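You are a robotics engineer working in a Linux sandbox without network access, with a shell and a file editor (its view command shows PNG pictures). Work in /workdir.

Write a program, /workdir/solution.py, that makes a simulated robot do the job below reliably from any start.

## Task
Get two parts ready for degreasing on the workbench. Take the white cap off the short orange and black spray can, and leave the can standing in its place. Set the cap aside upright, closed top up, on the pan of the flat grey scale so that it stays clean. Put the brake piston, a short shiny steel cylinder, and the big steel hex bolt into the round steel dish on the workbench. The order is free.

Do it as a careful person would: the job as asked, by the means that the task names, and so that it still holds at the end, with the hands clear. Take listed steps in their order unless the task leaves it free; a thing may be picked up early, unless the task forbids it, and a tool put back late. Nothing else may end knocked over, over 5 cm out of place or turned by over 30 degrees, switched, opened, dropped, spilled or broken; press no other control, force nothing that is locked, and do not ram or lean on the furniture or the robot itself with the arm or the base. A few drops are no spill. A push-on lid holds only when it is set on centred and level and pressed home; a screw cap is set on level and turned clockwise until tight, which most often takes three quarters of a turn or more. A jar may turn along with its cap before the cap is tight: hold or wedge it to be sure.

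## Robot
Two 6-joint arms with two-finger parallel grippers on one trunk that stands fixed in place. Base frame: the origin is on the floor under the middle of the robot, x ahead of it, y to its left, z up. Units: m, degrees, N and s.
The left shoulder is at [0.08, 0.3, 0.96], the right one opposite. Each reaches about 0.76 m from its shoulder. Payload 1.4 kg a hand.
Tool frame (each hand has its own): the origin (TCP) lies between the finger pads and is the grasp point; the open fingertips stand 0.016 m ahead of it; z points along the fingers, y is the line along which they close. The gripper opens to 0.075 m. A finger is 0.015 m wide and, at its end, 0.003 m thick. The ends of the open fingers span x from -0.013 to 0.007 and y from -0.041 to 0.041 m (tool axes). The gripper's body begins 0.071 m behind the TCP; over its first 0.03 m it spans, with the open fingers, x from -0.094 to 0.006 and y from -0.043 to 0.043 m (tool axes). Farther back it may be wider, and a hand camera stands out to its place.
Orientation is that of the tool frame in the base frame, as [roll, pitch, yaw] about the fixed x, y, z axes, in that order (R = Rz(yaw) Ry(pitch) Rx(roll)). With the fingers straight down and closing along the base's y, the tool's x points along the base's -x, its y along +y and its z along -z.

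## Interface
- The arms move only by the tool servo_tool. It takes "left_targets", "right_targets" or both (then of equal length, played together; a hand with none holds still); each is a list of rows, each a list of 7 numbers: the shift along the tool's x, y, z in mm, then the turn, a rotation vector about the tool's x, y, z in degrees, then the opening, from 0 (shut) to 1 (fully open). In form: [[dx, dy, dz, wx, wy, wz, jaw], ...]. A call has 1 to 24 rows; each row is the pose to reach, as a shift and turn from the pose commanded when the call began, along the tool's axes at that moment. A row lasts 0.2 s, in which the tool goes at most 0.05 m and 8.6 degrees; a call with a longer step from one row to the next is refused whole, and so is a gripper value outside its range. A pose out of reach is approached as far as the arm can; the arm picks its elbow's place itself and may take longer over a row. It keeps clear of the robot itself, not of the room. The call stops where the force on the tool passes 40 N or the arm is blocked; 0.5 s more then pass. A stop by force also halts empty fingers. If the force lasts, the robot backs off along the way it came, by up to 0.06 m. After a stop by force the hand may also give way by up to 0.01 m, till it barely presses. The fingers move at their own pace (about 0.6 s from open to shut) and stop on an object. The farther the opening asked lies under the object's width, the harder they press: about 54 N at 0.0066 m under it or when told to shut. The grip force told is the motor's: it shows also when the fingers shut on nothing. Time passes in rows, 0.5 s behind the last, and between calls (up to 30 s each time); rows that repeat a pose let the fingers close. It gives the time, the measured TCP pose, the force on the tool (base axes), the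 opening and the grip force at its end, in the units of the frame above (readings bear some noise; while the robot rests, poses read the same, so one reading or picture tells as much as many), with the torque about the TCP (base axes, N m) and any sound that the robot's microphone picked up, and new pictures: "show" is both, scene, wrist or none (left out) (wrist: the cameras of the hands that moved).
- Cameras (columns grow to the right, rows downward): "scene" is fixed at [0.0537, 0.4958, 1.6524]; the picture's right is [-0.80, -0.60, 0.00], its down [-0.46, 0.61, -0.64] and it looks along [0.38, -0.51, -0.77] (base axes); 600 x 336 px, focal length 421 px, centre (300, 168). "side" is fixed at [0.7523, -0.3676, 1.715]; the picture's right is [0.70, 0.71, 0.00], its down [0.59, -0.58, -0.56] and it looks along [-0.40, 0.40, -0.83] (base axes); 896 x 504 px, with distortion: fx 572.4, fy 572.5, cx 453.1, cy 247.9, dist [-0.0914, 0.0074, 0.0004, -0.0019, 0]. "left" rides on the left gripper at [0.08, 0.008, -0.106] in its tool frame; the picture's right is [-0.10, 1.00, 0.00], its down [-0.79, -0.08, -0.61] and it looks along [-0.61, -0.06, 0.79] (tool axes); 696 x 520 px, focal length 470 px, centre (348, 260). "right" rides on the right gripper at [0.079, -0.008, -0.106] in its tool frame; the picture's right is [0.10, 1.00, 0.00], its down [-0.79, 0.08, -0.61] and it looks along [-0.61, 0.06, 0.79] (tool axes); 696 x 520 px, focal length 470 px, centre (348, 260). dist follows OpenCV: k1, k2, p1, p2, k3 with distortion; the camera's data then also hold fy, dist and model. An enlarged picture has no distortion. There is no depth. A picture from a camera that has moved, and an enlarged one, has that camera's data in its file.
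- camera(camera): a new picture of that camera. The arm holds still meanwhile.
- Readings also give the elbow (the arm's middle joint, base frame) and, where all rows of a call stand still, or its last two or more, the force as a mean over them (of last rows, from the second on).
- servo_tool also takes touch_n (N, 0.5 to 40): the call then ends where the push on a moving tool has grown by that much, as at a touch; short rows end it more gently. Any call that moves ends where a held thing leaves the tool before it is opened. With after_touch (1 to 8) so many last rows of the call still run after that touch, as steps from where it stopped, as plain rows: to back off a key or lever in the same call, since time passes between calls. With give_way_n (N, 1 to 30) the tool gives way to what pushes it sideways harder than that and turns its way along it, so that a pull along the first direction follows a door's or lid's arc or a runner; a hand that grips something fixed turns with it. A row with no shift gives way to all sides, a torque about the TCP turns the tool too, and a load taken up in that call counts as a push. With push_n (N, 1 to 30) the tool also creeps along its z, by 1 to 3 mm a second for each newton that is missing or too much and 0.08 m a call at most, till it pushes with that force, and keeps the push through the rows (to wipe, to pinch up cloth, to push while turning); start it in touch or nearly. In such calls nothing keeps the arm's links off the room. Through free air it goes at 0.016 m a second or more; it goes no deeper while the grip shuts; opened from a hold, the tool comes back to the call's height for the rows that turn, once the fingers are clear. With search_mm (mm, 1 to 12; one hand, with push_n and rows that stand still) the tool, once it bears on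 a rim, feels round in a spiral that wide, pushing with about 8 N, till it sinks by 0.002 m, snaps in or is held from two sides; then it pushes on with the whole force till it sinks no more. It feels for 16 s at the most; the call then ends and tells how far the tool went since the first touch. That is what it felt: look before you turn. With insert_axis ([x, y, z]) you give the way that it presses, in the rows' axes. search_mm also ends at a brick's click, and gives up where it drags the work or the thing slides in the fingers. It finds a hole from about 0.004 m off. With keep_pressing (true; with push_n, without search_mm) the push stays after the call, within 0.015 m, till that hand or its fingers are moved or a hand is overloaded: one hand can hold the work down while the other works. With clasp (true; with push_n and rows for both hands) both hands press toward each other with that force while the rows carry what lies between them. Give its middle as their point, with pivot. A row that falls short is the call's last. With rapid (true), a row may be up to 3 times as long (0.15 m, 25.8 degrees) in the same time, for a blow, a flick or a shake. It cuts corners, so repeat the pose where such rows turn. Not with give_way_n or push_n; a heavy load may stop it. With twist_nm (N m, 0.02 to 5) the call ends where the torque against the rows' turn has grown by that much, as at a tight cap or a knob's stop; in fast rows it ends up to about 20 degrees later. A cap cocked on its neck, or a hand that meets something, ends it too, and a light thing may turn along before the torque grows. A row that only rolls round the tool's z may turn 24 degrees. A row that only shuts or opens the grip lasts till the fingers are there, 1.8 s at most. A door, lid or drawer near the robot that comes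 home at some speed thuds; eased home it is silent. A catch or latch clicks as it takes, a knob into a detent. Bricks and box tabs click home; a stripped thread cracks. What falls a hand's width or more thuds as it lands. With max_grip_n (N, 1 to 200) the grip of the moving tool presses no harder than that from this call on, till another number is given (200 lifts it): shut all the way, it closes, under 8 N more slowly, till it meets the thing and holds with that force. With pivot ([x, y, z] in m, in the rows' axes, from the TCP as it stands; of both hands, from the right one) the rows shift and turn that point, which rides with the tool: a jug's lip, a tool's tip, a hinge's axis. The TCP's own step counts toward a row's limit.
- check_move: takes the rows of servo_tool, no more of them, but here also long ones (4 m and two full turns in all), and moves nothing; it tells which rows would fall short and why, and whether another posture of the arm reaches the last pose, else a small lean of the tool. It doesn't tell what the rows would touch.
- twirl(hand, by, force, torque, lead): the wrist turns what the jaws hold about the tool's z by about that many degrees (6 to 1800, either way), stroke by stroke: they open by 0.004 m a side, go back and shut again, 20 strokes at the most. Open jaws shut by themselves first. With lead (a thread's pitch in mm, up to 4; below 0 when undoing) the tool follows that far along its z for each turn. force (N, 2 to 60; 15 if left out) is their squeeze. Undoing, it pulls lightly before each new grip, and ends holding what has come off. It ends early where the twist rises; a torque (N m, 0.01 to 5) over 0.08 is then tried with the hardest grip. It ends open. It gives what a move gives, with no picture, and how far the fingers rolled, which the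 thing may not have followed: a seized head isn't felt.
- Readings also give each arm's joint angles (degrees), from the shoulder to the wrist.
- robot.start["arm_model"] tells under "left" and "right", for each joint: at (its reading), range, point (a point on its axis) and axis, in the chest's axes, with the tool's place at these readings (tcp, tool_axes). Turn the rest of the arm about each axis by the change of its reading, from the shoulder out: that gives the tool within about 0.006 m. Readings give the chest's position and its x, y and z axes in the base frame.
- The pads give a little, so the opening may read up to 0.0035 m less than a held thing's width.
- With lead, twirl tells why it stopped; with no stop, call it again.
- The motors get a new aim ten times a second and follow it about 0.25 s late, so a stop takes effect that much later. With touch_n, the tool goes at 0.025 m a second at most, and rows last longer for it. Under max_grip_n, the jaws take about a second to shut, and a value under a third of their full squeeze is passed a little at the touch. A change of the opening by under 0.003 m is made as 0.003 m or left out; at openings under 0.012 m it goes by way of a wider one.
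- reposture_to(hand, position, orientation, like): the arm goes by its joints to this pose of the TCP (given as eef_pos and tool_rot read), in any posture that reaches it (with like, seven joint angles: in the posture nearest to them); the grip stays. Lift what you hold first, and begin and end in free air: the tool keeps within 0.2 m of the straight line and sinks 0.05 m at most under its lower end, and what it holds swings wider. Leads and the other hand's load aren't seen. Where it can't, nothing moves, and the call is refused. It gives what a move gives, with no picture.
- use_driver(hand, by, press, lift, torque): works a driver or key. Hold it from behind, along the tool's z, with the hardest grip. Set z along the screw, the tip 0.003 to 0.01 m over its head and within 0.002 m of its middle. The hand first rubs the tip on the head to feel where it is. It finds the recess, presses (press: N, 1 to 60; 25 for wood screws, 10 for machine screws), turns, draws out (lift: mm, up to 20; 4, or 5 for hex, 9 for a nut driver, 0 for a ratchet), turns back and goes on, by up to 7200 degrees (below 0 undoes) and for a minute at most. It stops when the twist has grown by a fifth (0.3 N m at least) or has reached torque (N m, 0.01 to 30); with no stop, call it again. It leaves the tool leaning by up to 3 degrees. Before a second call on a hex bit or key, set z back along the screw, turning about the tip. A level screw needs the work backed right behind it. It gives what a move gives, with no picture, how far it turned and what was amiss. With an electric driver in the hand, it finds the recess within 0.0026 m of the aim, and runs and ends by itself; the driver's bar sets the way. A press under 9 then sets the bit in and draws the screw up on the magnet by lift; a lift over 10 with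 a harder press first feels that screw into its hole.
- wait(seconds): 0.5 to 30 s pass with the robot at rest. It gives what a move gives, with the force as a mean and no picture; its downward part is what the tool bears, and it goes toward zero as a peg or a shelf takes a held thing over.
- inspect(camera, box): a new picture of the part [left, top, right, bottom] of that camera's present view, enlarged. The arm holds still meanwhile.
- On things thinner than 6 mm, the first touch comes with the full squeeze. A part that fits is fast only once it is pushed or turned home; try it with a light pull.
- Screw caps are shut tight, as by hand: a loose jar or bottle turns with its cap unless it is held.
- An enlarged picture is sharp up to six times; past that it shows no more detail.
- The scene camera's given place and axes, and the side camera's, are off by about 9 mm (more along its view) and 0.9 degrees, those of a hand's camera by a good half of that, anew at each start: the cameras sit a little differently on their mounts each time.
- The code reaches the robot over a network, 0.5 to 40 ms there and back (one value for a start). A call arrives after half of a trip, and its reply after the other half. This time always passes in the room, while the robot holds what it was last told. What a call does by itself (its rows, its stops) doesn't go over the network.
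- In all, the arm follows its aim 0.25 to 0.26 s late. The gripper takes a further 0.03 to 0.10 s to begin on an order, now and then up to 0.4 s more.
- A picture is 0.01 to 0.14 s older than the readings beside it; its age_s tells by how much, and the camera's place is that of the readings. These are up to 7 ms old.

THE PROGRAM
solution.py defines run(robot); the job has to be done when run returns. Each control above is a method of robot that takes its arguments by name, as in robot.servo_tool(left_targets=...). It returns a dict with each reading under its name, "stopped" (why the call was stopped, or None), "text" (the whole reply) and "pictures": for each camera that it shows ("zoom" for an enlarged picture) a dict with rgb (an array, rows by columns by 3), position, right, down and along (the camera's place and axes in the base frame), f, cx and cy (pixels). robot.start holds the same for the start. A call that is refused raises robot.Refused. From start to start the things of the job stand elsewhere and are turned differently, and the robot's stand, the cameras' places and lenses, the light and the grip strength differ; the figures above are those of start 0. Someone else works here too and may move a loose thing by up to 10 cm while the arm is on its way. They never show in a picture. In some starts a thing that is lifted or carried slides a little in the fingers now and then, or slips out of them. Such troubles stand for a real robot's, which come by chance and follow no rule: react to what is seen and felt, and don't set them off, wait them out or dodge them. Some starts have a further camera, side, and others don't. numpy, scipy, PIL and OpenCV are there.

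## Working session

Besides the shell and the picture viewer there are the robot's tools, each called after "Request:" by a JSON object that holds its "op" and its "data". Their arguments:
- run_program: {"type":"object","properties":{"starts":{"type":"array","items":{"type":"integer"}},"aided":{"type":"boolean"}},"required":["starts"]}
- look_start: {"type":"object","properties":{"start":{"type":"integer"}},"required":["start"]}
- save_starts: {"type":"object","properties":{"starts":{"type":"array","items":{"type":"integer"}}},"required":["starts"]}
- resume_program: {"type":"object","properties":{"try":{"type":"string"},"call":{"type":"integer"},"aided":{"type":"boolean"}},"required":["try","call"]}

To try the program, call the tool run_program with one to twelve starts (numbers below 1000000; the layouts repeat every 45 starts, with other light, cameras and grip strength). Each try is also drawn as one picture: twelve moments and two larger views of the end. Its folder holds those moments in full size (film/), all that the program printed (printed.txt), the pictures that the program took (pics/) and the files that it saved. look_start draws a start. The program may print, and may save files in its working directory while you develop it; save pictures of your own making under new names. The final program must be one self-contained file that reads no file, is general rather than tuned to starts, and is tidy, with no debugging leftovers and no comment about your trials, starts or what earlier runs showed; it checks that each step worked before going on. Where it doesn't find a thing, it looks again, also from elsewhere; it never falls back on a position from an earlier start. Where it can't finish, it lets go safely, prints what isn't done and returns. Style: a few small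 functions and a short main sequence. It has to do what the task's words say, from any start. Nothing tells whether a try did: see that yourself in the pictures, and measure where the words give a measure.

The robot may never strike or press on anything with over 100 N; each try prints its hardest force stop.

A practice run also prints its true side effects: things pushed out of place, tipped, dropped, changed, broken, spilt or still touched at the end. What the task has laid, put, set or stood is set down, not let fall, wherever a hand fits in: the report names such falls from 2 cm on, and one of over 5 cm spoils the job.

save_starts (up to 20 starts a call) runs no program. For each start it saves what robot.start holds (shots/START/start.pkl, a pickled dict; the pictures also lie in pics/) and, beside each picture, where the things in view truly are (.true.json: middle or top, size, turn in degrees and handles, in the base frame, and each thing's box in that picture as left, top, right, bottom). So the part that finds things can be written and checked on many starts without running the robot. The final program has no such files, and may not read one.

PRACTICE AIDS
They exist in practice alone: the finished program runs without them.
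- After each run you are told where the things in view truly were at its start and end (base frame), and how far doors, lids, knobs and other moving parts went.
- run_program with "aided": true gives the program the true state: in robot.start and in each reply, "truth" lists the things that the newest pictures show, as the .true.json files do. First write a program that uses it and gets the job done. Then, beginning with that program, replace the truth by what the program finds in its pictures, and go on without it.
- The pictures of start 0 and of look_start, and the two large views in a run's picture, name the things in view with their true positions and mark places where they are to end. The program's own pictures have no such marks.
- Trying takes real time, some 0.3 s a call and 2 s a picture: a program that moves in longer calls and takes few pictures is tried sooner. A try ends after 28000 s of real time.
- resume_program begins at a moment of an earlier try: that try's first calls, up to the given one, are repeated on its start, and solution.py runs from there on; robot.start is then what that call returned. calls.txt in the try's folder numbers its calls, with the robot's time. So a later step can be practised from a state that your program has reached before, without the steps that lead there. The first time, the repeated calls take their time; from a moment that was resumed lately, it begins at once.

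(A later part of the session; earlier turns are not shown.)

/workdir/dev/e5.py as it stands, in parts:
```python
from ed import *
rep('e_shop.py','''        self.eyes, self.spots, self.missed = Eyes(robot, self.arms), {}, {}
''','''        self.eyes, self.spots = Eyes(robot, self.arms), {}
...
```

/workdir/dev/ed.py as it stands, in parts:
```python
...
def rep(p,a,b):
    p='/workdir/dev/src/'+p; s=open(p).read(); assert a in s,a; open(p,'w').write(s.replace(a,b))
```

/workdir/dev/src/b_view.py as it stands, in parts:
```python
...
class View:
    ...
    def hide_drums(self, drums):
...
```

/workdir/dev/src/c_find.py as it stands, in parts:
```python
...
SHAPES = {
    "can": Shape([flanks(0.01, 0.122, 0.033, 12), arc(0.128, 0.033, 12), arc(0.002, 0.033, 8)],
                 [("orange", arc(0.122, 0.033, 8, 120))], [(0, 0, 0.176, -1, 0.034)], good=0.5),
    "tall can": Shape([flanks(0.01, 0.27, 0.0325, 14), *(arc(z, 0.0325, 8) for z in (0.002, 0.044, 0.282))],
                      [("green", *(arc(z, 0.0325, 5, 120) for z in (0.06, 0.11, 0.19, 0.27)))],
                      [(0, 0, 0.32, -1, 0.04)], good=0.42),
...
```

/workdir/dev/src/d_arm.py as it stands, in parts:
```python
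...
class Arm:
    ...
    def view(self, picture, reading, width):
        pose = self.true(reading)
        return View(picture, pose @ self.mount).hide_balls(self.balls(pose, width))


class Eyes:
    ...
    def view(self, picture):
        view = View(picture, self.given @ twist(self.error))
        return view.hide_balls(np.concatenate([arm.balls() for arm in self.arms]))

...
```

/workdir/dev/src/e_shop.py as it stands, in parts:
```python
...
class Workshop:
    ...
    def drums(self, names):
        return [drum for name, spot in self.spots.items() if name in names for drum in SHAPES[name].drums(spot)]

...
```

```bash
cd /workdir/dev; cat src/c_find.py src/d_arm.py; cat src/z_dev.py; cat mk.sh; cat sm.py
```

```text
# ---------------------------------------------------------------- shapes

def arc(along, radius, count, span=150):
    """Points and tangents on a ring about the axis, centred on the side that faces the camera."""
    angle = np.radians(span) * ((np.arange(count) + 0.5) / count - 0.5)
    sin, cos = np.sin(angle), np.cos(angle)
    return np.c_[radius * sin, -radius * cos, np.full(count, along), cos, sin, 0 * sin]


def line(start, end, count):
    run = np.subtract(end, start)
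    return np.c_[np.linspace(start, end, count), np.tile(run / np.linalg.norm(run), (count, 1))]


def flanks(start, end, radius, count):
    return np.concatenate([line([x, 0, start], [x, 0, end], count) for x in (radius, -radius)])


def rectangle(near, far, half, z, count):
    corners = np.array([[near, -half, z], [far, -half, z], [far, half, z], [near, half, z]])
    sides = zip(corners, np.roll(corners, 1, 0))
    return np.concatenate([line(0.9 * a + 0.1 * b, 0.1 * a + 0.9 * b, count) for a, b in sides])


class Shape:
    """A thing's edges, colours and bulk in its own axes.

    Round things have their axis along z; `lying` is the height of that axis where it is level.
    A match is beyond doubt from the score `good` on, and a view counts in full from `detail` pixels a metre on.
    """

    def __init__(self, outline, colours=(), bulk=(), good=0.58, detail=1000, turns=(0,), lying=None, boxy=False):
        self.parts = [(name, np.concatenate(rows)) for name, *rows in [("outline", *outline), *colours]]
        self.bulk, self.good, self.fair, self.detail = np.array(bulk), good, 0.75 * good, detail
        self.turns, self.lying, self.boxy = np.radians(turns), lying, boxy

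    def drums(self, spot):
        """The upright drums that enclose the thing; bulk holds their x, y, height, bore and radius."""
        centres = place(shift(*spot[:3]) @ turn(2, spot[3]), self.bulk[:, :3] * [1, 1, 0])
        return np.c_[centres, spot[2] + self.bulk[:, 2], self.bulk[:, 3:]]

    def frames(self, spots, eye):
        """The shape's axes at the spots; a round shape turns its -y side to the eye."""
        frames = shift(*(spots[:, :3] + [0, 0, self.lying or 0]).T) @ turn(2, spots[:, 3])
        if not self.boxy:
            axis = frames[:, :3, 0 if self.lying else 2].copy()
            side = np.cross(frames[:, :3, 3] - eye, axis)
            side /= np.linalg.norm(side, axis=1, keepdims=True)
            frames[:, :3, :3] = np.stack([side, np.cross(axis, side), axis], -1)
        return frames

    def evidence(self, view, spots, sharp=False):
        """For each part and spot: the agreement with the view, and the share that is in sight."""
        frames = np.linalg.inv(view.pose) @ self.frames(spots, view.pose[:3, 3])
        to_picture, distance, found = np.float32(view.lens @ frames[:, :3]), view.distance(spots)[:, None], []
        for name, rows in self.parts:
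            points = to_picture[..., :3] @ np.float32(rows[:, :3].T) + to_picture[..., 3:]
            seen = points[:, :2] / np.maximum(points[:, 2:], 1e-3)
            where = view.pixels(np.moveaxis(seen, 1, -1))
            if name == "outline":
                tangents = to_picture[..., :3] @ np.float32(rows[:, 3:].T)
                du, dv = np.moveaxis(tangents[:, :2] - seen * tangents[:, 2:], 1, 0)
                cos, sin = (field.take(where) for field in view.edges[sharp])
                match = (cos * (du * du - dv * dv) + sin * (2 * du * dv)) / (du * du + dv * dv + 1e-9)
            else:
                match = view.colours[name].take(where)
            shows = view.clear.take(where) >= (FAR if name == "wood" else distance)
            found.append([(match * shows).mean(1) / 127, shows.mean(1)])
        detail = view.lens[0, 0] / np.linalg.norm(frames[:, :3, 3], axis=1)
        return np.array(found) * np.minimum(detail / self.detail, 1) ** 3 * np.clip(3 * found[0][1] - 0.6, 0, 1)

    def sight(self, views, spot):
        return sum(self.evidence(view, spot[None])[0, 1, 0] for view in views)

    def score(self, views, spots, sharp=False):
        """Edge agreement over all the views, marked down for wrong colours, except in the mirroring dish."""
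        match, sight = np.moveaxis(sum(self.evidence(view, spots, sharp) for view in views), 1, 0)
        colours = np.minimum(0.2 + 1.2 * (match[1:] + 0.04) / (sight[1:] + 0.1), 1).prod(0)
        in_dish = spots[:, 2] == BENCH + DISH_FLOOR
        return match[0] / (sight[0] + 0.15) * np.where(in_dish, self.good / 0.4, colours)

    def refine(self, views, spot, reach=0.005, rise=0.0):
        """Score and place of the best match close to the spot."""
        swing = (len(self.turns) > 1) / abs(self.parts[0][1][:, :3]).max()
        for step, spans in ((0.0012, (reach, reach, rise, 0.005 * bool(swing))),
                            (0.0005, 0.0015 * np.array([1, 1, bool(rise), bool(swing)]))):
            steps = grid(*(np.arange(-int(span / step), int(span / step) + 1) for span in spans))
            spots = spot + steps * step * [1, 1, 1, swing]
            spot = spots[self.score(views, spots, sharp=step < 0.001).argmax()]
        return self.score(views, spot[None])[0], spot

    def proposals(self, view, places):
        """A few spots that match best in one view, well apart from each other."""
        places, found = places[view.clear.take(view.pixels(view.project(places))) > view.distance(places)], np.zeros((0, 5))
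        for some in np.array_split(places, 1 + len(places) * len(self.turns) // 4000):
            spots = np.c_[np.repeat(some, len(self.turns), 0), np.tile(self.turns, len(some))]
            found = np.r_[found, np.c_[spots, self.score([view], spots)]]
            found = found[np.argsort(-found[:, 4])[:2000]]
        for _ in range(6):
            if len(found):
                yield found[0, :4]
                found = found[apart(found, found[0]) > 0.02]

    def search(self, views, places):
        """Score and spot of the best match at any of the places (x, y, z)."""
        best = 0.0, np.r_[places[0], 0]
        for view in views:
            best = max([best, *(self.refine(views, spot) for spot in self.proposals(view, places))], key=itemgetter(0))
            if best[0] > 1.15 * self.good:
                break
        return best


SHAPES = {
    "can": Shape([flanks(0.01, 0.122, 0.033, 12), arc(0.128, 0.033, 12), arc(0.002, 0.033, 8)],
                 [("orange", arc(0.122, 0.033, 8, 120))], [(0, 0, 0.176, -1, 0.034)], good=0.5),
    "tall can": Shape([flanks(0.01, 0.27, 0.0325, 14), *(arc(z, 0.0325, 8) for z in (0.002, 0.044, 0.282))],
                      [("green", *(arc(z, 0.0325, 5, 120) for z in (0.06, 0.11, 0.19, 0.27)))],
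                      [(0, 0, 0.32, -1, 0.04)], good=0.42),
    "scale": Shape([rectangle(-0.072, 0.072, 0.075, 0.033, 6), rectangle(-0.125, 0.075, 0.08, 0.029, 6)],
                   [("dark", line([-0.119, -0.07, 0.029], [-0.119, 0.07, 0.029], 8))],
                   [(x, y, 0.033, -1, 0.045) for x in (-0.09, -0.025, 0.04) for y in (-0.045, 0, 0.045)],
                   turns=range(-12, 13, 3), boxy=True),
    "dish": Shape([arc(0.042, 0.074, 40, 360)], [], [(0, 0, 0.044, -1, 0.076)], good=0.62),
    "cap": Shape([arc(0.0445, 0.0318, 20, 360), flanks(0.005, 0.038, 0.033, 5), arc(0, 0.033, 10)],
                 [("pale", arc(0.02, 0.033, 6, 100), arc(0.046, 0.02, 6, 360))], [(0, 0, 0.046, -1, 0.034)],
                 good=0.5),
    "piston": Shape([arc(0.03, 0.0167, 24, 360), flanks(0.008, 0.026, 0.017, 3), arc(0, 0.017, 4, 120)],
                    [("odd", arc(0.03, 0.013, 8, 360)), ("wood", flanks(0.005, 0.03, 0.026, 4))],
                    [(0, 0, 0.03, -1, 0.017)], detail=1200),
    "bolt": Shape([flanks(-0.012, 0.026, 0.005, 7), arc(0.03, 0.005, 3), arc(-0.0205, 0.0122, 10, 300),
                   arc(-0.03, 0.008, 3, 120)],
                  [("odd", flanks(-0.015, 0.026, 0.0025, 6)), ("odd", flanks(-0.027, -0.021, 0.007, 3)),
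                   *(("wood", line([x, 0, -0.003], [x, 0, 0.032], 4)) for x in (0.013, -0.013)),
                   ("wood", flanks(-0.042, -0.048, 0.003, 2), flanks(-0.03, -0.015, 0.021, 2)),
                   ("wood", flanks(0.039, 0.047, 0.002, 3))],
                  [(-0.023, 0, 0.018, -1, 0.012), *((x, 0, 0.013, -1, 0.007) for x in (-0.006, 0.004, 0.014, 0.024))],
                  good=0.36, detail=1400, turns=range(0, 360, 12), lying=0.0065),
}
DISH_WALL = np.array([(0, 0, 0, 0.042, 0.068, 0.076), (0, 0, 0, 0.027, 0.062, 0.07)])
CAPPED_CAN = Shape([flanks(0.06, 0.168, 0.033, 16), arc(0.128, 0.033, 14), arc(0.1745, 0.0318, 14)],
                   [("orange", arc(0.122, 0.033, 8, 120))])
OPEN_FINGERS = Shape([line(np.multiply(start, [1, side, 1]), np.multiply(end, [1, side, 1]), count) / ([1000] * 3 + [1] * 3)
                      for side in (1, -1) for start, end, count in (
                          ((5, 37.5, 14.5), (-4, 37.5, 14.5), 4), ((-6, 37.5, 13), (-19, 37.5, -2.3), 5),
                          ((7, 40.2, 11.5), (7, 43.5, -8.5), 6), ((7, 45, -13), (7, 50.5, -28), 3),
                          ((6.5, 38, 14.5), (6.5, 39.3, 14.5), 2))], boxy=True)


def camera_mount(pictures, given):
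    """The hand camera's pose on the tool, corrected by where the open fingers show in its pictures."""
    view = View({**pictures[0], "rgb": np.float32(np.mean([picture["rgb"] for picture in pictures], 0))}, given)
    return shift(*-OPEN_FINGERS.refine([view], np.zeros(4), reach=0.014, rise=0.014)[1][:3]) @ given


# ---------------------------------------------------------------- arms

def chains(*rows):
    """Balls (x, y, z, radius) from rows of (first ball, last ball, count) in millimetres."""
    return np.concatenate([np.linspace(*row) for row in rows]) / 1000


FINGER = chains(([1, 2, 10, 6], [-5, 12, -52, 14], 6), ([-10, 4, -1, 8], [-50, 11, -46, 14], 5),
                ([-28, 12, -55, 14], [-83, 11, -60, 13], 4))
PALM = chains(*(([-8, y, -74, 15], [-80, y, -74, 15], 4) for y in (-28, 0, 28)),
              ([-46, 0, -100, 33], [-44, 0, -170, 31], 3), ([-5, 0, -120, 7], [60, 0, -120, 7], 6))
WRIST = chains(([0, 0, 0, 45], [-60, 0, 74, 45], 3))
LOWER_ARM = chains(([-20, 0, 0, 60], [-20, 0, 210, 50], 5))
NO_LOAD = np.zeros((0, 4))


def step_sizes(origin, poses):
    """Shift (mm) and turn (degrees) from origin to each pose, in the origin's axes."""
    relative = np.linalg.inv(origin) @ poses
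    return np.c_[relative[:, :3, 3] * 1000, Rotation.from_matrix(relative[:, :3, :3]).as_rotvec(degrees=True)]


class Arm:
    """One arm, moved in true poses: its readings are corrected by the calibration."""

    def __init__(self, robot, readings, name, side):
        self.robot, self.readings, self.name, self.side = robot, readings, name, side
        self.base = np.array([0.06, 0.3 * side, 0.96])
        self.opening, self.load = FULL_OPENING, NO_LOAD
        self.cargo = None               # the load's name
        self.grasp = None               # the hand's height above the load's foot, and its tilt
        self.error = np.zeros(15)       # joint offsets, base shift, tool twist
        self.mount = np.linalg.inv(self.reading()) @ camera_pose(robot.start["pictures"][name])

    def width(self):
        return self.readings[f"{self.name}_grip_width"]

    def reading(self):
        spin = Rotation.from_euler("xyz", self.readings[f"{self.name}_tool_rot"], degrees=True)
        return frame(self.readings[f"{self.name}_eef_pos"], spin)

    def true(self, readings, error=None):
        error = self.error if error is None else error
        return links(self.base + error[6:9], joints(self.base, readings)[0] + error[:6])[2] @ twist(error[9:])

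    def pose(self):
        return self.true(self.reading())

    def joints(self, poses):
        """Joint readings at true poses, and the reach that is left to spare."""
        q, spare = joints(self.base + self.error[6:9], poses @ np.linalg.inv(twist(self.error[9:])))
        return q - self.error[:6], spare

    def slack(self, poses):
        """How far the poses lie within the arm's reach and its joints' ranges, as a length."""
        q, spare = self.joints(poses)
        return np.minimum(spare, 0.1 * np.minimum(q - JOINT_LOW, JOINT_HIGH - q).min(-1))

    def bearing(self, point):
        return np.degrees(np.arctan2(point[..., 1] - self.base[1], point[..., 0] - self.base[0]))

    def polar(self, radius, bearing, z, heading, tilt):
        """Tool pose about the shoulder; the angles count toward the robot's middle."""
        angle = np.radians(-self.side * bearing)
        point = np.r_[self.base[:2] + radius * np.array([np.cos(angle), np.sin(angle)]), z]
        return aim(point, -self.side * heading, tilt)

    def balls(self, poses=None, opening=None):
        """The balls that make up the arm and its load, the fingers first."""
        poses = self.pose() if poses is None else poses
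        half = np.multiply.outer(self.width() if opening is None else opening, [0, 0.5, 0, 0])[..., None, :]
        elbow, wrist, _ = links(self.base, joints(self.base, poses)[0])
        rest = np.r_[self.load, PALM, [[0.086, 0.008 * self.side, -0.117, 0.015]]]
        parts = ((poses, FINGER + half), (poses, (FINGER + half) * [1, -1, 1, 1]), (poses, rest),
                 (wrist, WRIST), (elbow, LOWER_ARM))
        centres = np.concatenate([place(pose, part[..., :3]) for pose, part in parts], -2)
        radii = np.r_[FINGER, FINGER, rest, WRIST, LOWER_ARM][:, 3:]
        return np.concatenate([centres, np.broadcast_to(radii, centres[..., :1].shape)], -1)

    def swing(self, start, goal, count):
        """Poses from start to goal, with all the joints turning evenly."""
        part = np.linspace(0, 1, count + 1)[1:, None]
        q = self.joints(start)[0][..., None, :] * (1 - part) + self.joints(goal)[0][..., None, :] * part
        return self.true(links(self.base, q)[2])

    def way(self, start, goal, count=300):
        """Poses from start to goal: straight if they are near, else by the joints."""
        step = step_sizes(start, goal[None])[0]
        if np.linalg.norm(step[:3]) > 90 or np.linalg.norm(step[3:]) > 20:
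            return self.swing(start, goal, count)
        parts = np.linspace(0, 1, count + 1)[1:, None] * step
        poses = shift(*parts[:, :3].T / 1000)
        poses[:, :3, :3] = Rotation.from_rotvec(parts[:, 3:], degrees=True).as_matrix()
        return start @ poses

    def move(self, *goals, pace=1.0, **options):
        """Go smoothly through the goals; returns why the arm was stopped, if it was."""
        stops = [self.pose(), *goals]
        path = np.concatenate([stops[:1], *(self.way(a, b) for a, b in zip(stops, stops[1:]))])
        path = links(self.base, self.joints(path)[0])[2]
        steps = step_sizes(path[:-1], path[1:])
        length = np.cumsum(np.maximum(np.linalg.norm(steps[:, :3], axis=1) / 38,
                                      np.linalg.norm(steps[:, 3:], axis=1) / 6.5)) / pace
        ease = (1 - np.cos(np.linspace(0, np.pi, int(length[-1] * 1.4) + 2)[1:-1])) / 2
        path = np.r_[[self.reading()], path[1:][np.r_[np.searchsorted(length, ease * length[-1]), -1]]]
        for first in range(0, len(path) - 1, 24):
            stopped = self.send(step_sizes(path[first], path[first + 1:first + 25]), **options)
            if stopped:
                return stopped

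    def send(self, steps, **options):
        rows = [[*map(float, step), float(np.clip(self.opening / FULL_OPENING, 0, 1))] for step in steps]
        self.readings.update(self.robot.servo_tool(**{f"{self.name}_targets": rows}, **options))
        return self.readings["stopped"]

    def reach(self, *goals, pace=1.0, within=0.02):
        """Go through the goals, then creep up to the last one; `within` may differ along the tool's axes."""
        for _ in range(7):
            stopped = self.move(*goals, pace=pace)
            if stopped:
                raise Trouble(f"the {self.name} hand was stopped: {stopped}")
            goals = goals[-1:]
            if np.all(abs(np.linalg.solve(self.pose(), goals[0])[:3, 3]) < within):
                break

    def lower(self, pose):
        """Sink to the pose, or until something bears the hand; the soft joints keep that push light."""
        for _ in range(3):
            if self.pose()[2, 3] > pose[2, 3] + 0.001:
                self.move(raised(pose, -0.002), pace=0.25)

    def holds(self):
        return self.opening == 0 and self.width() > 0.004

    def grip(self, opening, **options):
        self.opening = opening
        self.send(np.zeros((2, 6)), **options)
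        return self.width()

    def shot(self):
        return self.robot.camera(camera=self.name)["pictures"][self.name], self.reading(), self.width()

    def view(self, picture, reading, width):
        pose = self.true(reading)
        return View(picture, pose @ self.mount).hide_balls(self.balls(pose, width))


class Eyes:
    """The scene camera, and the calibration of both hands against it."""

    def __init__(self, robot, arms):
        self.robot, self.arms = robot, arms
        self.plain = robot.start["pictures"]["scene"]
        self.size = np.array(self.plain["rgb"].shape[1::-1])
        self.given, self.error = camera_pose(self.plain), np.zeros(6)
        self.reference, self.pattern, self.samples = None, None, {arm: [] for arm in arms}

    def view(self, picture):
        view = View(picture, self.given @ twist(self.error))
        return view.hide_balls(np.concatenate([arm.balls() for arm in self.arms]))

    def part(self, corner):
        box = [int(value) for value in (*corner, *(corner + self.size // 3))]
        return self.robot.inspect(camera="scene", box=box)["pictures"]["zoom"]

    def close_up(self, point):
        centre = View(self.plain, self.given @ twist(self.error)).project(point)
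        return self.view(self.part(np.clip(centre - self.size // 6, 0, self.size - self.size // 3).astype(int)))

    def whole(self):
        """The scene camera's whole picture, put together from enlarged parts."""
        whole = {key: self.plain[key] * 3 for key in ("f", "cx", "cy")}
        whole["rgb"] = np.zeros((*self.size[::-1] * 3, 3), np.uint8)
        for corner in grid(range(3), range(3)) * (self.size // 3):
            part, (left, top), (width, height) = self.part(corner), corner * 3, self.size // 3 * 3
            warp = np.array([[1, 0, -left], [0, 1, -top], [0, 0, 1]]) @ lens_of(whole) @ np.linalg.inv(lens_of(part))
            whole["rgb"][top:top + height, left:left + width] = cv2.warpPerspective(
                part["rgb"], warp, (int(width), int(height)), borderMode=cv2.BORDER_REPLICATE)
        if self.reference is None:
            self.reference = View(whole, self.given)
            self.pattern = self.reference.grain()
        return whole

    def register(self, arm, shot):
        """Refine the calibration by a hand's picture, if enough of its grain is recognised."""
        fresh = not self.samples[arm]
        for nudge in np.radians(np.r_[[[0, 0, 0]], np.eye(3), -np.eye(3)] * 4)[:7 if fresh else 1]:
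            view = arm.view(*shot)
            view.pose = view.pose @ twist(np.r_[0, 0, 0, nudge])
            here, there = match_grain(view, self.pattern, 60 if fresh else 35)
            if len(here) >= (30 if fresh else 18):
                some = np.linspace(0, len(here) - 1, min(len(here), 50)).astype(int)
                self.samples[arm].append((shot[1], view.rays(here[some]), self.reference.rays(there[some])))
                return self.adjust()

    def adjust(self):
        """Fit the errors of the scene camera and both arms to all the matched grain."""
        arm_spread = [0.01, 0.01, 0.015, 0.05, 0.04, 0.03] + [0.012] * 3 + [0.002] * 3 + [0.01, 0.01, 0.04]
        spread = np.r_[[0.006] * 3, [0.009] * 3, arm_spread, arm_spread]

        def misfit(scaled):
            scene, *errors = np.split(scaled * spread, [6, 21])
            gaps, scene = [scaled], self.given @ twist(scene)
            for arm, error in zip(self.arms, errors):
                readings = np.reshape([sample[0] for sample in self.samples[arm]], (-1, 4, 4))
                for pose, (_, here, there) in zip(arm.true(readings, error) @ arm.mount, self.samples[arm]):
                    points = on_bench(pose, here)
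                    scatter = 0.001 + np.sum((points - pose[:3, 3]) ** 2, 1, keepdims=True) / (pose[2, 3] - BENCH) / 150
                    gaps.append(((points - on_bench(scene, there))[:, :2] / scatter).ravel())
            return np.concatenate(gaps)

        now = np.concatenate([self.error, *(arm.error for arm in self.arms)]) / spread
        fit = least_squares(misfit, now, max_nfev=8)
        self.error, self.arms[0].error, self.arms[1].error = np.split(fit.x * spread, [6, 21])


# ---- development only
import pickle, time, builtins, traceback
LOG=[]; NOTES=[]; TRUE={}
TN={'lid':'cap','brake piston':'piston','M10 hex bolt':'bolt','steel parts dish':'dish','scale pan':'scale','brake cleaner can':'tall can','small capped brake cleaner can':'can'}
def fmt(x):
    if isinstance(x,(np.ndarray,np.floating,float)): return str(np.round(np.float64(x),4).tolist())
    if isinstance(x,(tuple,list)): return '('+' '.join(fmt(y) for y in x)+')'
    if isinstance(x,Arm): return x.name
    if isinstance(x,(Workshop,Shape)) or callable(x): return ''
    return str(x)
def note(*a): NOTES.append(' '.join(fmt(x) for x in a))
def truths(r):
    for t in r.get('truth') or []:
        if t['name'] in TN:
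            n=TN[t['name']]; c=np.array(t.get('centre') or t['top']); 
            if n not in TRUE or np.linalg.norm(TRUE[n][0]-c)>.002 or abs(TRUE[n][1]-t.get('tilt',0))>2: note('      TRUE',n,c,'yaw',t['yaw'],'tilt',t.get('tilt')); TRUE[n]=c,t.get('tilt',0),t['yaw']
class Rec:
    def __init__(s,robot): s.r=robot; s.start=robot.start; s.Refused=robot.Refused; truths(s.start)
    def __getattr__(s,name):
        def f(**kw):
            r=getattr(s.r,name)(**kw); LOG.append(((name,kw),r))
            if name=='servo_tool':
                h='left' if 'left_targets' in kw else 'right'
                extra=[l for l in r['text'].split('\n') if not any(k in l for k in('eef_pos','tool_rot','_force','mean force','torque:','grip_width','joint angles','elbow','chest','time_s','joints allow','stopped'))]
                note('   #%d'%len(LOG),r['time_s'],h[0],len(kw[h+'_targets']),'r',str(np.round(kw[h+'_targets'][-1],1).tolist()).replace(' ',''),{k:v for k,v in kw.items() if 'targets' not in k} or '','->',r[h+'_eef_pos'],'F',r[h+'_force'],'w',r[h+'_grip_width'],(r['stopped'] or '')[:110],extra or '')
            truths(r); return r
        return f
def traced(owner,name,show=lambda a,r:r,enter=False):
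    get=(lambda:owner[name]) if isinstance(owner,dict) else (lambda:getattr(owner,name))
    if isinstance(owner,dict) and name not in owner or not isinstance(owner,dict) and not hasattr(owner,name): return
    old=get()
    def new(*a,**k):
        t=time.process_time()
        if enter and name in('fetch','deliver','work_off','back_out','survey','set_down') and SH: snap(name)
        if enter: note('>>',name,*[x for x in a if not isinstance(x,np.ndarray) or x.size<8])
        try: r=old(*a,**k)
        except Trouble as e:
            if not getattr(e,'told',0): note('!! TROUBLE in',name,e); e.told=1
            raise
        if not enter:
            out=show(a,r)
            if out is not NotImplemented: note(name,out,'[%d %.1fs]'%(len(LOG),time.process_time()-t))
        return r
    owner.__setitem__(name,new) if isinstance(owner,dict) else setattr(owner,name,new)
SH=[]; SN={}; VIEWS=[]
def snap(name):
    import copy
    sh=SH[0]; e=sh.eyes
    SN[len(LOG)]=copy.deepcopy(dict(spots=sh.spots,arms=[{k:v for k,v in a.__dict__.items() if k not in('robot','readings')} for a in sh.arms],eye=e.error,samples=[e.samples[a] for a in sh.arms]))
_wi=Workshop.__init__
def wi(s,r): SH.append(s); _wi(s,r)
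Workshop.__init__=wi
_se=Shape.search
def se(s,views,places):
    if s is SHAPES['can'] and len(views)>3: VIEWS.append((len(LOG),dict(SH[0].spots),dict(TRUE),[(cv2.imencode('.jpg',v.rgb,[1,97])[1],v.lens,v.pose,cv2.imencode('.png',np.uint8(v.clear>0))[1]) for v in views]))
    return _se(s,views,places)
Shape.search=se
def sname(s): return [k for k,v in SHAPES.items() if v is s][0] if s in SHAPES.values() else '?'
def caller(n=3):
    import sys; return sys._getframe(n).f_code.co_name
traced(Shape,'search',lambda a,r:(sname(a[0]),len(a[1]),r))
traced(Shape,'refine',lambda a,r:NotImplemented if caller() in('search','<genexpr>') else (sname(a[0]),r,'moved',(r[1]-a[2])*1000//.1/10,'sight',a[0].sight(a[1],r[1])))
traced(globals(),'plan',lambda a,r:(caller(),r[0],np.round(a[0](*r[0]),2)))
traced(globals(),'minimise',lambda a,r:(caller(),r) if caller()=='travel' else NotImplemented)
traced(Eyes,'adjust',lambda a,r:NotImplemented)
traced(Workshop,'tour',lambda a,r:(a[1].name,len(a[0].eyes.samples[a[1]]),np.degrees(a[1].error[:6]).round(1)))
for n in('fetch','deliver','put_away','drag','set_down','close_in','work_off','back_out'): traced(globals(),n,enter=True)
for n in('survey','travel'): traced(Workshop,n,enter=True)
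_run=run
def run(robot):
    t=time.process_time()
    try: _run(Rec(robot))
    except Exception: note(traceback.format_exc()); raise
    finally:
        note('cpu',time.process_time()-t,'calls',len(LOG))
        for (n,k),r in LOG:
            for p in r.get('pictures',{}).values(): p['rgb']=cv2.imencode('.jpg',p['rgb'],[1,97])[1]
        e=SH[0].eyes; pickle.dump((SN,(e.reference.rgb,e.reference.lens,e.reference.pose),robot.start),open('snaps.pkl','wb')); pickle.dump(VIEWS,open('views.pkl','wb'))
        pickle.dump((robot.start,LOG),open('log.pkl','wb')); open('notes.txt','w').write('\n'.join(NOTES)+'\n')
#!/bin/bash
cd /workdir/dev/src; cat [a-f]_*.py $1 > /workdir/solution.py; cd /workdir; python -c "import solution"
import sys,glob,re,numpy as np
for d in sorted(glob.glob('/workdir/runs/'+sys.argv[1]+'*')):
    try: L=open(d+'/notes.txt').read().split('\n')
    except Exception: print(d,'no notes'); continue
    out=[]
    for i,l in enumerate(L):
        if l.startswith('>> survey'): out.append('|| S')
        m=re.match(r'search \((.*?) (\d+) \(([-\d.]+) \[([^\]]*)\]',l)
        if m:
            z=float(m[4].split(',')[2]); out.append(('' if int(m[2])>3 else 'LOOK:')+m[1][:2]+{.85:'',.864:'D',.883:'P',.98:'C'}.get(round(z,3),'?')+('%.2f'%float(m[3]))[1:])
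        m=re.match(r'plan \((\w+) \[(.*?)\] \[(.*?)\]',l)
        if m: out.append('%s%.1f'%(m[1].replace('plan_','')[:4],min(eval(m[3]))))
        m=re.match(r'refine \((piston|bolt|cap) \(([-\d.]+) \[([^\]]*)\]',l)
        if m: out.append('l%s'%('%.2f'%float(m[2]))[1:])
        if l.startswith('>> fetch'): out.append('| '+l.split()[-1].upper())
        if l.startswith('!!'): out.append('L%d %s'%(i+1,l[11:90]))
        if l.startswith(('>> drag','>> put_away')): out.append(l[3:].split()[0].upper())
        if 'stopped in' in l or 'Traceback' in l: out.append('L%d STOP'%(i+1))
        if l.startswith('cpu'): out.append('#'+l.split()[-1])
    print(d.split('/')[-1],' '.join(out))
```

```bash
cd /workdir/dev; cat ed.py; python - <<'E'
from ed import *
rep('e_shop.py','''        for view in views:
            view.hide_drums(self.drums(set(SHAPES) - {name}))
''','''        for view in views:
            view.hide_drums(drum for drum in self.drums(set(SHAPES) - {name}) if drum[3] > before[2] + 0.01)
''')
E
grep -n "hide_drums" src/*; ./mk.sh z_dev.py
```

```text
def sub(p,a,b,new):
    p='/workdir/dev/src/'+p; s=open(p).read(); i=s.index(a); j=s.index(b,i) if b else len(s); open(p,'w').write(s[:i]+new+s[j:])
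def rep(p,a,b):
    p='/workdir/dev/src/'+p; s=open(p).read(); assert a in s,a; open(p,'w').write(s.replace(a,b))
src/b_view.py:61:    def hide_drums(self, drums):
src/e_shop.py:134:                view.hide_drums(self.drums({name}))
src/e_shop.py:145:            view.hide_drums(drum for drum in self.drums(set(SHAPES) - {name}) if drum[3] > before[2] + 0.01)
```

Request:
{"op": "run_program", "data": {"starts": [46,47,48,52,54,55], "aided": true}}

```text
start 46: the program ran to its end; ended at 229 s after 188 calls; force stops 0; side effects: none; picture: runs/033_start46/film.png
truly, at the start (base frame, m): small capped brake cleaner can middle [0.601, -0.002, 0.931], turned -83.0 degrees; lid middle [0.601, -0.002, 1.003], turned -83.0 degrees; scale pan top [0.52, 0.2, 0.883], turned -90.0 degrees; brake piston middle [0.401, -0.083, 0.865], turned -83.0 degrees; steel parts dish middle [0.46, -0.225, 0.871], turned -90.0 degrees; M10 hex bolt middle [0.663, -0.135, 0.858], turned -124.0 degrees; scale tare key middle [0.42, 0.147, 0.879], slid to -0.0 (shut 0.0, open 0.002); parts scale middle [0.495, 0.2, 0.866], turned -90.0 degrees; sponge middle [0.68, -0.355, 0.866]; brake cleaner can middle [0.67, 0.215, 0.996], turned -90.0 degrees; left workbench drawer middle [0.675, 0.239, 0.724], slid to 0.0 (shut 0.0, open 0.685); middle workbench drawer middle [0.675, -0.2, 0.724], slid to 0.0 (shut 0.0, open 0.685); copper paste tin middle [0.675, 0.11, 0.863], turned -90.0 degrees
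truly, at the end (base frame, m): small capped brake cleaner can middle [0.597, 0.0, 0.931], turned -82.0 degrees; lid middle [0.517, 0.2, 0.906], turned -88.0 degrees; scale pan top [0.52, 0.2, 0.883], turned -90.0 degrees; brake piston middle [0.431, -0.237, 0.879], turned -87.0 degrees; steel parts dish middle [0.46, -0.225, 0.871], turned -90.0 degrees; M10 hex bolt middle [0.475, -0.214, 0.872], turned 119.0 degrees; scale tare key middle [0.42, 0.147, 0.879], slid to -0.0 (shut 0.0, open 0.002); parts scale middle [0.495, 0.2, 0.866], turned -90.0 degrees
truly, parts that move: scale tare key slides from 0 (shut) to 2 (open) mm: -0 at the start, -0 to -0 on the way, -0 at the end; left workbench drawer slides from 0 (shut) to 685 (open) mm: 0 at the start, 0 to 0 on the way, 0 at the end; middle workbench drawer slides from 0 (shut) to 685 (open) mm: 0 at the start, 0 to 0 on the way, 0 at the end; bench can spray button slides from 0 (shut) to 3 (open) mm: -0 at the start, -0 to -0 on the way, -0 at the end; bronze bush slides from 0 (shut) to 26 (open) mm: 0 at the start, 0 to 0 on the way, 0 at the end

start 47: the program ran to its end; ended at 251 s after 196 calls; force stops 0; side effects: none; picture: runs/033_start47/film.png
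truly, at the start (base frame, m): small capped brake cleaner can middle [0.534, 0.021, 0.931], turned 42.0 degrees; lid middle [0.534, 0.021, 1.003], turned 42.0 degrees; scale pan top [0.52, 0.3, 0.883], turned -90.0 degrees; brake piston middle [0.423, 0.042, 0.865], turned 134.0 degrees; steel parts dish middle [0.508, -0.222, 0.871], turned -58.0 degrees; M10 hex bolt middle [0.662, -0.007, 0.858], turned -128.0 degrees; scale tare key middle [0.42, 0.247, 0.879], slid to -0.0 (shut 0.0, open 0.002); parts scale middle [0.495, 0.3, 0.866], turned -90.0 degrees; sponge middle [0.68, -0.255, 0.866]; brake disc middle [0.72, -0.42, 0.852], turned -90.0 degrees; middle workbench drawer middle [0.675, -0.1, 0.724], slid to 0.0 (shut 0.0, open 0.685); copper paste tin middle [0.675, 0.21, 0.863], turned -90.0 degrees; brake cleaner can middle [0.67, 0.315, 0.996], turned -90.0 degrees; wire brush middle [0.775, -0.16, 0.87], turned -90.0 degrees; left workbench drawer middle [0.675, 0.339, 0.724], slid to 0.0 (shut 0.0, open 0.685); measuring jug middle [0.68, -0.62, 0.922], turned -90.0 degrees
truly, at the end (base frame, m): small capped brake cleaner can middle [0.526, 0.011, 0.931], turned 42.0 degrees; lid middle [0.524, 0.301, 0.906], turned 69.0 degrees; scale pan top [0.52, 0.3, 0.883], turned -90.0 degrees; brake piston middle [0.471, -0.22, 0.879], turned 67.0 degrees; steel parts dish middle [0.508, -0.222, 0.871], turned -57.0 degrees; M10 hex bolt middle [0.526, -0.22, 0.872], turned -102.0 degrees; scale tare key middle [0.42, 0.247, 0.879], slid to -0.0 (shut 0.0, open 0.002); parts scale middle [0.495, 0.3, 0.866], turned -90.0 degrees
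truly, parts that move: scale tare key slides from 0 (shut) to 2 (open) mm: -0 at the start, -0 to -0 on the way, -0 at the end; middle workbench drawer slides from 0 (shut) to 685 (open) mm: 0 at the start, 0 to 0 on the way, 0 at the end; left workbench drawer slides from 0 (shut) to 685 (open) mm: 0 at the start, 0 to 0 on the way, 0 at the end; bench can spray button slides from 0 (shut) to 3 (open) mm: -0 at the start, -0 to -0 on the way, -0 at the end; right workbench drawer slides from 0 (shut) to 685 (open) mm: 0 at the start, 0 to 0 on the way, 0 at the end; bronze bush slides from 0 (shut) to 26 (open) mm: 0 at the start, 0 to 0 on the way, 0 at the end

start 48: the program ran to its end; ended at 427 s after 299 calls; force stops 0; side effects: none; picture: runs/033_start48/film.png
truly, at the start (base frame, m): small capped brake cleaner can middle [0.6, -0.024, 0.931], turned 122.0 degrees; lid middle [0.6, -0.024, 1.003], turned 122.0 degrees; scale pan top [0.52, 0.25, 0.883], turned -90.0 degrees; brake piston middle [0.394, 0.023, 0.865], turned 83.0 degrees; steel parts dish middle [0.52, -0.265, 0.871], turned -1.0 degrees; M10 hex bolt middle [0.649, -0.207, 0.858], turned -84.0 degrees; scale tare key middle [0.42, 0.197, 0.879], slid to -0.0 (shut 0.0, open 0.002); parts scale middle [0.495, 0.25, 0.866], turned -90.0 degrees; sponge middle [0.68, -0.305, 0.866]; middle workbench drawer middle [0.675, -0.15, 0.724], slid to 0.0 (shut 0.0, open 0.685); brake disc middle [0.72, -0.47, 0.852], turned -90.0 degrees; wire brush middle [0.775, -0.21, 0.87], turned -90.0 degrees; brake cleaner can middle [0.67, 0.265, 0.996], turned -90.0 degrees; copper paste tin middle [0.675, 0.16, 0.863], turned -90.0 degrees; left workbench drawer middle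 [0.675, 0.289, 0.724], slid to 0.0 (shut 0.0, open 0.685)
truly, at the end (base frame, m): small capped brake cleaner can middle [0.596, -0.024, 0.931], turned 123.0 degrees; lid middle [0.514, 0.254, 0.906], turned 117.0 degrees; scale pan top [0.52, 0.25, 0.883], turned -90.0 degrees; brake piston middle [0.489, -0.255, 0.879], turned 11.0 degrees; steel parts dish middle [0.52, -0.265, 0.871], turned -1.0 degrees; M10 hex bolt middle [0.533, -0.267, 0.872], turned -87.0 degrees; scale tare key middle [0.42, 0.197, 0.879], slid to -0.0 (shut 0.0, open 0.002); parts scale middle [0.495, 0.25, 0.866], turned -90.0 degrees
truly, parts that move: scale tare key slides from 0 (shut) to 2 (open) mm: -0 at the start, -0 to -0 on the way, -0 at the end; middle workbench drawer slides from 0 (shut) to 685 (open) mm: 0 at the start, 0 to 0 on the way, 0 at the end; left workbench drawer slides from 0 (shut) to 685 (open) mm: 0 at the start, 0 to 0 on the way, 0 at the end; bench can spray button slides from 0 (shut) to 3 (open) mm: -0 at the start, -0 to -0 on the way, -0 at the end; right workbench drawer slides from 0 (shut) to 685 (open) mm: 0 at the start, 0 to 0 on the way, 0 at the end; bath timer dial turns from 0 (shut) to 90 (open) degrees: 0 at the start, 0 to 0 on the way, 0 at the end
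Starting over: the bolt is not to be found
Starting over: the bolt is not to be found
Starting over: the bolt is not to be found

start 52: the program ran to its end; ended at 573 s after 447 calls; force stops 0; side effects: brake piston was let fall 4 cm into its place; picture: runs/033_start52/film.png
truly, at the start (base frame, m): small capped brake cleaner can middle [0.474, 0.077, 0.931], turned -166.0 degrees; lid middle [0.474, 0.077, 1.003], turned -166.0 degrees; scale pan top [0.57, 0.25, 0.883], turned -90.0 degrees; brake piston middle [0.581, -0.06, 0.865], turned 103.0 degrees; steel parts dish middle [0.491, -0.298, 0.871], turned 31.0 degrees; M10 hex bolt middle [0.726, -0.071, 0.858], turned 107.0 degrees; scale tare key middle [0.47, 0.197, 0.879], slid to -0.0 (shut 0.0, open 0.002); parts scale middle [0.545, 0.25, 0.866], turned -90.0 degrees; brake cleaner can middle [0.72, 0.265, 0.996], turned -90.0 degrees; copper paste tin middle [0.725, 0.16, 0.863], turned -90.0 degrees; left workbench drawer middle [0.725, 0.289, 0.724], slid to 0.0 (shut 0.0, open 0.685); bench can spray button middle [0.72, 0.265, 1.153], slid to -0.0 (shut 0.0, open 0.003); sponge middle [0.73, -0.305, 0.866]; red workshop rag middle [0.8, 0.454, 0.855], its own corners [[0.67, 0.579, 0.853], [0.672, 0.332, 0.855], [0.929, 0.333, 0.853], [0.93, 0.58, 0.854]], 97% lying open; radiator cap middle [0.835, 0.23, 0.856], turned -90.0 degrees
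truly, at the end (base frame, m): small capped brake cleaner can middle [0.469, 0.079, 0.931], turned -165.0 degrees; lid middle [0.571, 0.241, 0.906], turned -150.0 degrees; scale pan top [0.57, 0.25, 0.883], turned -90.0 degrees; brake piston middle [0.593, -0.022, 0.867], turned 159.0 degrees; steel parts dish middle [0.491, -0.298, 0.871], turned 31.0 degrees; M10 hex bolt middle [0.499, -0.301, 0.872], turned 65.0 degrees; scale tare key middle [0.47, 0.197, 0.879], slid to -0.0 (shut 0.0, open 0.002); parts scale middle [0.545, 0.25, 0.866], turned -90.0 degrees
truly, parts that move: scale tare key slides from 0 (shut) to 2 (open) mm: -0 at the start, -0 to -0 on the way, -0 at the end; left workbench drawer slides from 0 (shut) to 685 (open) mm: 0 at the start, 0 to 0 on the way, 0 at the end; bench can spray button slides from 0 (shut) to 3 (open) mm: -0 at the start, -0 to -0 on the way, -0 at the end; middle workbench drawer slides from 0 (shut) to 685 (open) mm: 0 at the start, 0 to 0 on the way, 0 at the end; bath timer dial turns from 0 (shut) to 90 (open) degrees: 0 at the start, 0 to 0 on the way, 0 at the end; bronze bush slides from 0 (shut) to 26 (open) mm: 0 at the start, 0 to 0 on the way, 0 at the end
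Starting over: the right hand was stopped: stopped in row 1 (right hand): the he
Starting over: the piston is not to be found
Starting over: the piston is not to be found
Starting over: the piston is not to be found
Starting over: the piston is not to be found
Starting over: the piston is not to be found
Starting over: the piston is not to be found
Starting over: the piston is not to be found
Not done: the piston has not been put into the dish.

start 54: the program ran to its end; ended at 231 s after 188 calls; force stops 0; side effects: none; picture: runs/033_start54/film.png
truly, at the start (base frame, m): small capped brake cleaner can middle [0.466, 0.049, 0.931], turned 80.0 degrees; lid middle [0.466, 0.049, 1.003], turned 80.0 degrees; scale pan top [0.52, 0.3, 0.883], turned -90.0 degrees; brake piston middle [0.578, -0.106, 0.865], turned -11.0 degrees; steel parts dish middle [0.454, -0.228, 0.871], turned -89.0 degrees; M10 hex bolt middle [0.538, -0.048, 0.858], turned 17.0 degrees; scale tare key middle [0.42, 0.247, 0.879], slid to -0.0 (shut 0.0, open 0.002); parts scale middle [0.495, 0.3, 0.866], turned -90.0 degrees; sponge middle [0.68, -0.255, 0.866]; copper paste tin middle [0.675, 0.21, 0.863], turned -90.0 degrees; brake cleaner can middle [0.67, 0.315, 0.996], turned -90.0 degrees; left workbench drawer middle [0.675, 0.339, 0.724], slid to 0.0 (shut 0.0, open 0.685); brake disc middle [0.72, -0.42, 0.852], turned -90.0 degrees; middle workbench drawer middle [0.675, -0.1, 0.724], slid to 0.0 (shut 0.0, open 0.685)
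truly, at the end (base frame, m): small capped brake cleaner can middle [0.461, 0.049, 0.931], turned 81.0 degrees; lid middle [0.527, 0.292, 0.906], turned 108.0 degrees; scale pan top [0.52, 0.3, 0.883], turned -90.0 degrees; brake piston middle [0.471, -0.261, 0.879], turned -82.0 degrees; steel parts dish middle [0.454, -0.228, 0.871], turned -89.0 degrees; M10 hex bolt middle [0.452, -0.207, 0.872], turned 26.0 degrees; scale tare key middle [0.42, 0.247, 0.879], slid to -0.0 (shut 0.0, open 0.002); parts scale middle [0.495, 0.3, 0.866], turned -90.0 degrees; brake cleaner can middle [0.67, 0.315, 0.996], turned -90.0 degrees
truly, parts that move: scale tare key slides from 0 (shut) to 2 (open) mm: -0 at the start, -0 to -0 on the way, -0 at the end; left workbench drawer slides from 0 (shut) to 685 (open) mm: 0 at the start, 0 to 0 on the way, 0 at the end; middle workbench drawer slides from 0 (shut) to 685 (open) mm: 0 at the start, 0 to 0 on the way, 0 at the end; bench can spray button slides from 0 (shut) to 3 (open) mm: -0 at the start, -0 to -0 on the way, -0 at the end; right workbench drawer slides from 0 (shut) to 685 (open) mm: 0 at the start, 0 to 0 on the way, 0 at the end; bronze bush slides from 0 (shut) to 26 (open) mm: 0 at the start, 0 to 0 on the way, 0 at the end

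start 55: the program ran to its end; ended at 273 s after 210 calls; force stops 0; side effects: none; picture: runs/033_start55/film.png
truly, at the start (base frame, m): small capped brake cleaner can middle [0.49, 0.118, 0.931], turned -4.0 degrees; lid middle [0.49, 0.118, 1.003], turned -4.0 degrees; scale pan top [0.57, 0.25, 0.883], turned -90.0 degrees; brake piston middle [0.627, -0.032, 0.865], turned -37.0 degrees; steel parts dish middle [0.532, -0.215, 0.871], turned 147.0 degrees; M10 hex bolt middle [0.744, -0.132, 0.858], turned 96.0 degrees; parts scale middle [0.545, 0.25, 0.866], turned -90.0 degrees; sponge middle [0.73, -0.305, 0.866]; brake cleaner can middle [0.72, 0.265, 0.996], turned -90.0 degrees; copper paste tin middle [0.725, 0.16, 0.863], turned -90.0 degrees; left workbench drawer middle [0.725, 0.289, 0.724], slid to 0.0 (shut 0.0, open 0.685); middle workbench drawer middle [0.725, -0.15, 0.724], slid to 0.0 (shut 0.0, open 0.685); brake disc middle [0.77, -0.47, 0.852], turned -90.0 degrees; bench can spray button middle [0.72, 0.265, 1.153], slid to -0.0 (shut 0.0, open 0.003); red workshop rag middle [0.8, 0.454, 0.855], its own corners [[0.67, 0.579, 0.853], [0.672, 0.332, 0.855], [0.929, 0.333, 0.853], [0.93, 0.58, 0.854]], 97% lying open; wire brush middle [0.825, -0.21, 0.87], turned -90.0 degrees
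truly, at the end (base frame, m): small capped brake cleaner can middle [0.484, 0.121, 0.931], turned -2.0 degrees; lid middle [0.574, 0.246, 0.906], turned 28.0 degrees; scale pan top [0.57, 0.25, 0.883], turned -90.0 degrees; brake piston middle [0.548, -0.224, 0.879], turned -78.0 degrees; steel parts dish middle [0.532, -0.215, 0.871], turned 148.0 degrees; M10 hex bolt middle [0.538, -0.188, 0.872], turned 171.0 degrees; scale tare key middle [0.47, 0.197, 0.879], slid to -0.0 (shut 0.0, open 0.002); parts scale middle [0.545, 0.25, 0.866], turned -90.0 degrees
truly, parts that move: left workbench drawer slides from 0 (shut) to 685 (open) mm: 0 at the start, 0 to 0 on the way, 0 at the end; middle workbench drawer slides from 0 (shut) to 685 (open) mm: 0 at the start, 0 to 0 on the way, 0 at the end; bench can spray button slides from 0 (shut) to 3 (open) mm: -0 at the start, -0 to -0 on the way, -0 at the end; scale tare key slides from 0 (shut) to 2 (open) mm: -0 at the start, -0 to -0 on the way, -0 at the end; bath timer dial turns from 0 (shut) to 90 (open) degrees: 0 at the start, 0 to 0 on the way, 0 at the end; bronze bush slides from 0 (shut) to 26 (open) mm: 0 at the start, 0 to 0 on the way, 0 at the end
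```

```bash
cd /workdir/dev; python sm.py 033; grep -n "TRUE piston\|TROUBLE\|>> fetch\|>> deliver" /workdir/runs/033_start52/notes.txt | head -30; cat n.sh
```

```text
033_start46 || S ca.59 ta.52 sc.76 di.83 caC.54 piD.27 pi.74 boD.20 bo.46 | PISTON pick1.0 l.74 deli1.1 l.93 | BOLT pick0.8 l.58 deli1.0 l.09 LOOK:boD.49 | CAP pull0.5 deli1.0 l.57 || S ca.61 ta.44 sc.69 di.83 caC.18 caP.80 piD.87 boD.45 #188
033_start47 || S ca.66 ta.46 sc.80 di.81 caC.71 piD.26 pi.80 boD.17 bo.45 | PISTON pick0.9 l.74 deli1.0 l.89 | BOLT pick0.4 l.47 deli1.1 l.23 | CAP pull0.5 deli1.0 l.58 || S ca.68 ta.47 sc.72 di.83 caC.25 caP.81 piD.84 boD.41 #196
033_start48 || S ca.56 ta.61 sc.77 di.79 caC.61 piD.24 pi.74 boD.19 bo.24 | PISTON pick0.9 l.70 deli1.1 l.90 | BOLT L89 in fetch the bolt is not to be found || S ca.60 ta.69 sc.76 di.82 caC.64 piD.82 boD.19 bo.25 | BOLT L132 in fetch the bolt is not to be found || S ca.56 ta.64 sc.82 di.81 caC.64 piD.78 boD.19 bo.21 | CAP pull0.5 deli1.0 l.46 | BOLT L263 in fetch the bolt is not to be found || S ca.53 ta.64 sc.68 di.82 caC.27 caP.76 piD.84 boD.22 bo.35 | BOLT pick0.3 l.36 deli1.2 l.22 || S ca.54 ta.64 sc.67 di.83 caC.23 caP.73 piD.73 boD.36 #299
033_start52 || S ca.70 ta.64 sc.76 di.79 caC.67 piD.25 pi.68 boD.22 bo.49 | PISTON pick0.8 l.68 deli1.0 L76 STOP L77 in travel the right hand was stopped: stopped in row 1 (right hand): the held t L77 STOP || S ca.71 ta.71 sc.77 di.81 caC.71 piD.26 pi.41 boD.20 bo.44 | PISTON L123 in fetch the piston is not to be found || S ca.66 ta.73 sc.81 di.80 caC.65 piD.28 pi.40 boD.22 bo.47 | BOLT pick-0.1 drag0.3 DRAG l.54 l.57 pick0.3 l.59 deli1.2 l.14 LOOK:boD.42 | CAP pull1.0 deli1.0 l.54 | PISTON L313 in fetch the piston is not to be found || S ca.69 ta.66 sc.73 di.80 caC.21 caP.79 piD.35 pi.40 boD.37 |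 PISTON L358 in fetch the piston is not to be found || S ca.69 ta.66 sc.71 di.81 caC.19 caP.80 piD.34 pi.41 boD.43 | PISTON L401 in fetch the piston is not to be found || S ca.71 ta.69 sc.74 di.80 caC.20 caP.74 piD.35 pi.41 boD.43 | PISTON L444 in fetch the piston is not to be found || S ca.65 ta.64 sc.72 di.81 caC.22 caP.79 piD.28 pi.40 boD.39 | PISTON L487 in fetch the piston is not to be found || S ca.68 ta.64 sc.69 di.80 caC.15 caP.81 piD.31 pi.39 boD.42 | PISTON L530 in fetch the piston is not to be found || S ca.70 ta.64 sc.71 di.79 caC.16 caP.76 piD.32 pi.42 boD.41 #447
033_start54 || S ca.66 ta.44 sc.83 di.83 caC.65 piD.33 pi.73 boD.21 bo.47 | PISTON pick0.9 l.70 deli1.0 l.94 | BOLT pick0.9 l.47 deli1.0 l.24 | CAP pull1.0 deli1.0 l.65 || S ca.70 ta.44 sc.73 di.81 caC.28 caP.77 piD.76 boD.51 #188
033_start55 || S ca.75 ta.65 sc.76 di.74 caC.57 piD.32 pi.67 boD.17 bo.44 | PISTON pick0.8 l.64 deli1.0 l.84 | BOLT pick-0.3 drag0.2 DRAG l.54 l.47 pick0.2 l.53 deli0.7 l.22 | CAP pull1.0 deli1.0 l.47 || S ca.77 ta.63 sc.70 di.74 caC.25 caP.71 piD.76 boD.50 #210
4:      TRUE piston [0.581, -0.06, 0.865] yaw 103.0 tilt 0
52:>> fetch  piston
65:      TRUE piston [0.57, -0.064, 0.893] yaw 103.0 tilt 3
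67:      TRUE piston [0.581, -0.051, 0.873] yaw 104.0 tilt 24
68:>> deliver  piston
69:      TRUE piston [0.584, -0.045, 0.873] yaw 108.0 tilt 38
70:      TRUE piston [0.591, -0.026, 0.868] yaw 155.0 tilt 88
72:      TRUE piston [0.593, -0.022, 0.867] yaw 159.0 tilt 90
77:!! TROUBLE in travel the right hand was stopped: stopped in row 1 (right hand): the held thing left the tool; the commanded pose is now the measured one
119:>> fetch  piston
123:!! TROUBLE in fetch the piston is not to be found
162:>> fetch  bolt
200:>> deliver  bolt
221:>> fetch  cap
277:>> deliver  cap
307:>> fetch  piston
313:!! TROUBLE in fetch the piston is not to be found
354:>> fetch  piston
358:!! TROUBLE in fetch the piston is not to be found
397:>> fetch  piston
401:!! TROUBLE in fetch the piston is not to be found
440:>> fetch  piston
444:!! TROUBLE in fetch the piston is not to be found
483:>> fetch  piston
487:!! TROUBLE in fetch the piston is not to be found
526:>> fetch  piston
530:!! TROUBLE in fetch the piston is not to be found
#!/bin/bash
# n.sh run from to
sed -n "$2,$3p" /workdir/runs/$1/notes.txt | grep -v "^>> travel" | sed 's/stopped in row/STOP row/; s/the force on the tool changed by as much.*/touch/; s/; the commanded pose.*//; s/, /,/g' | cut -c1-${4:-190}
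```

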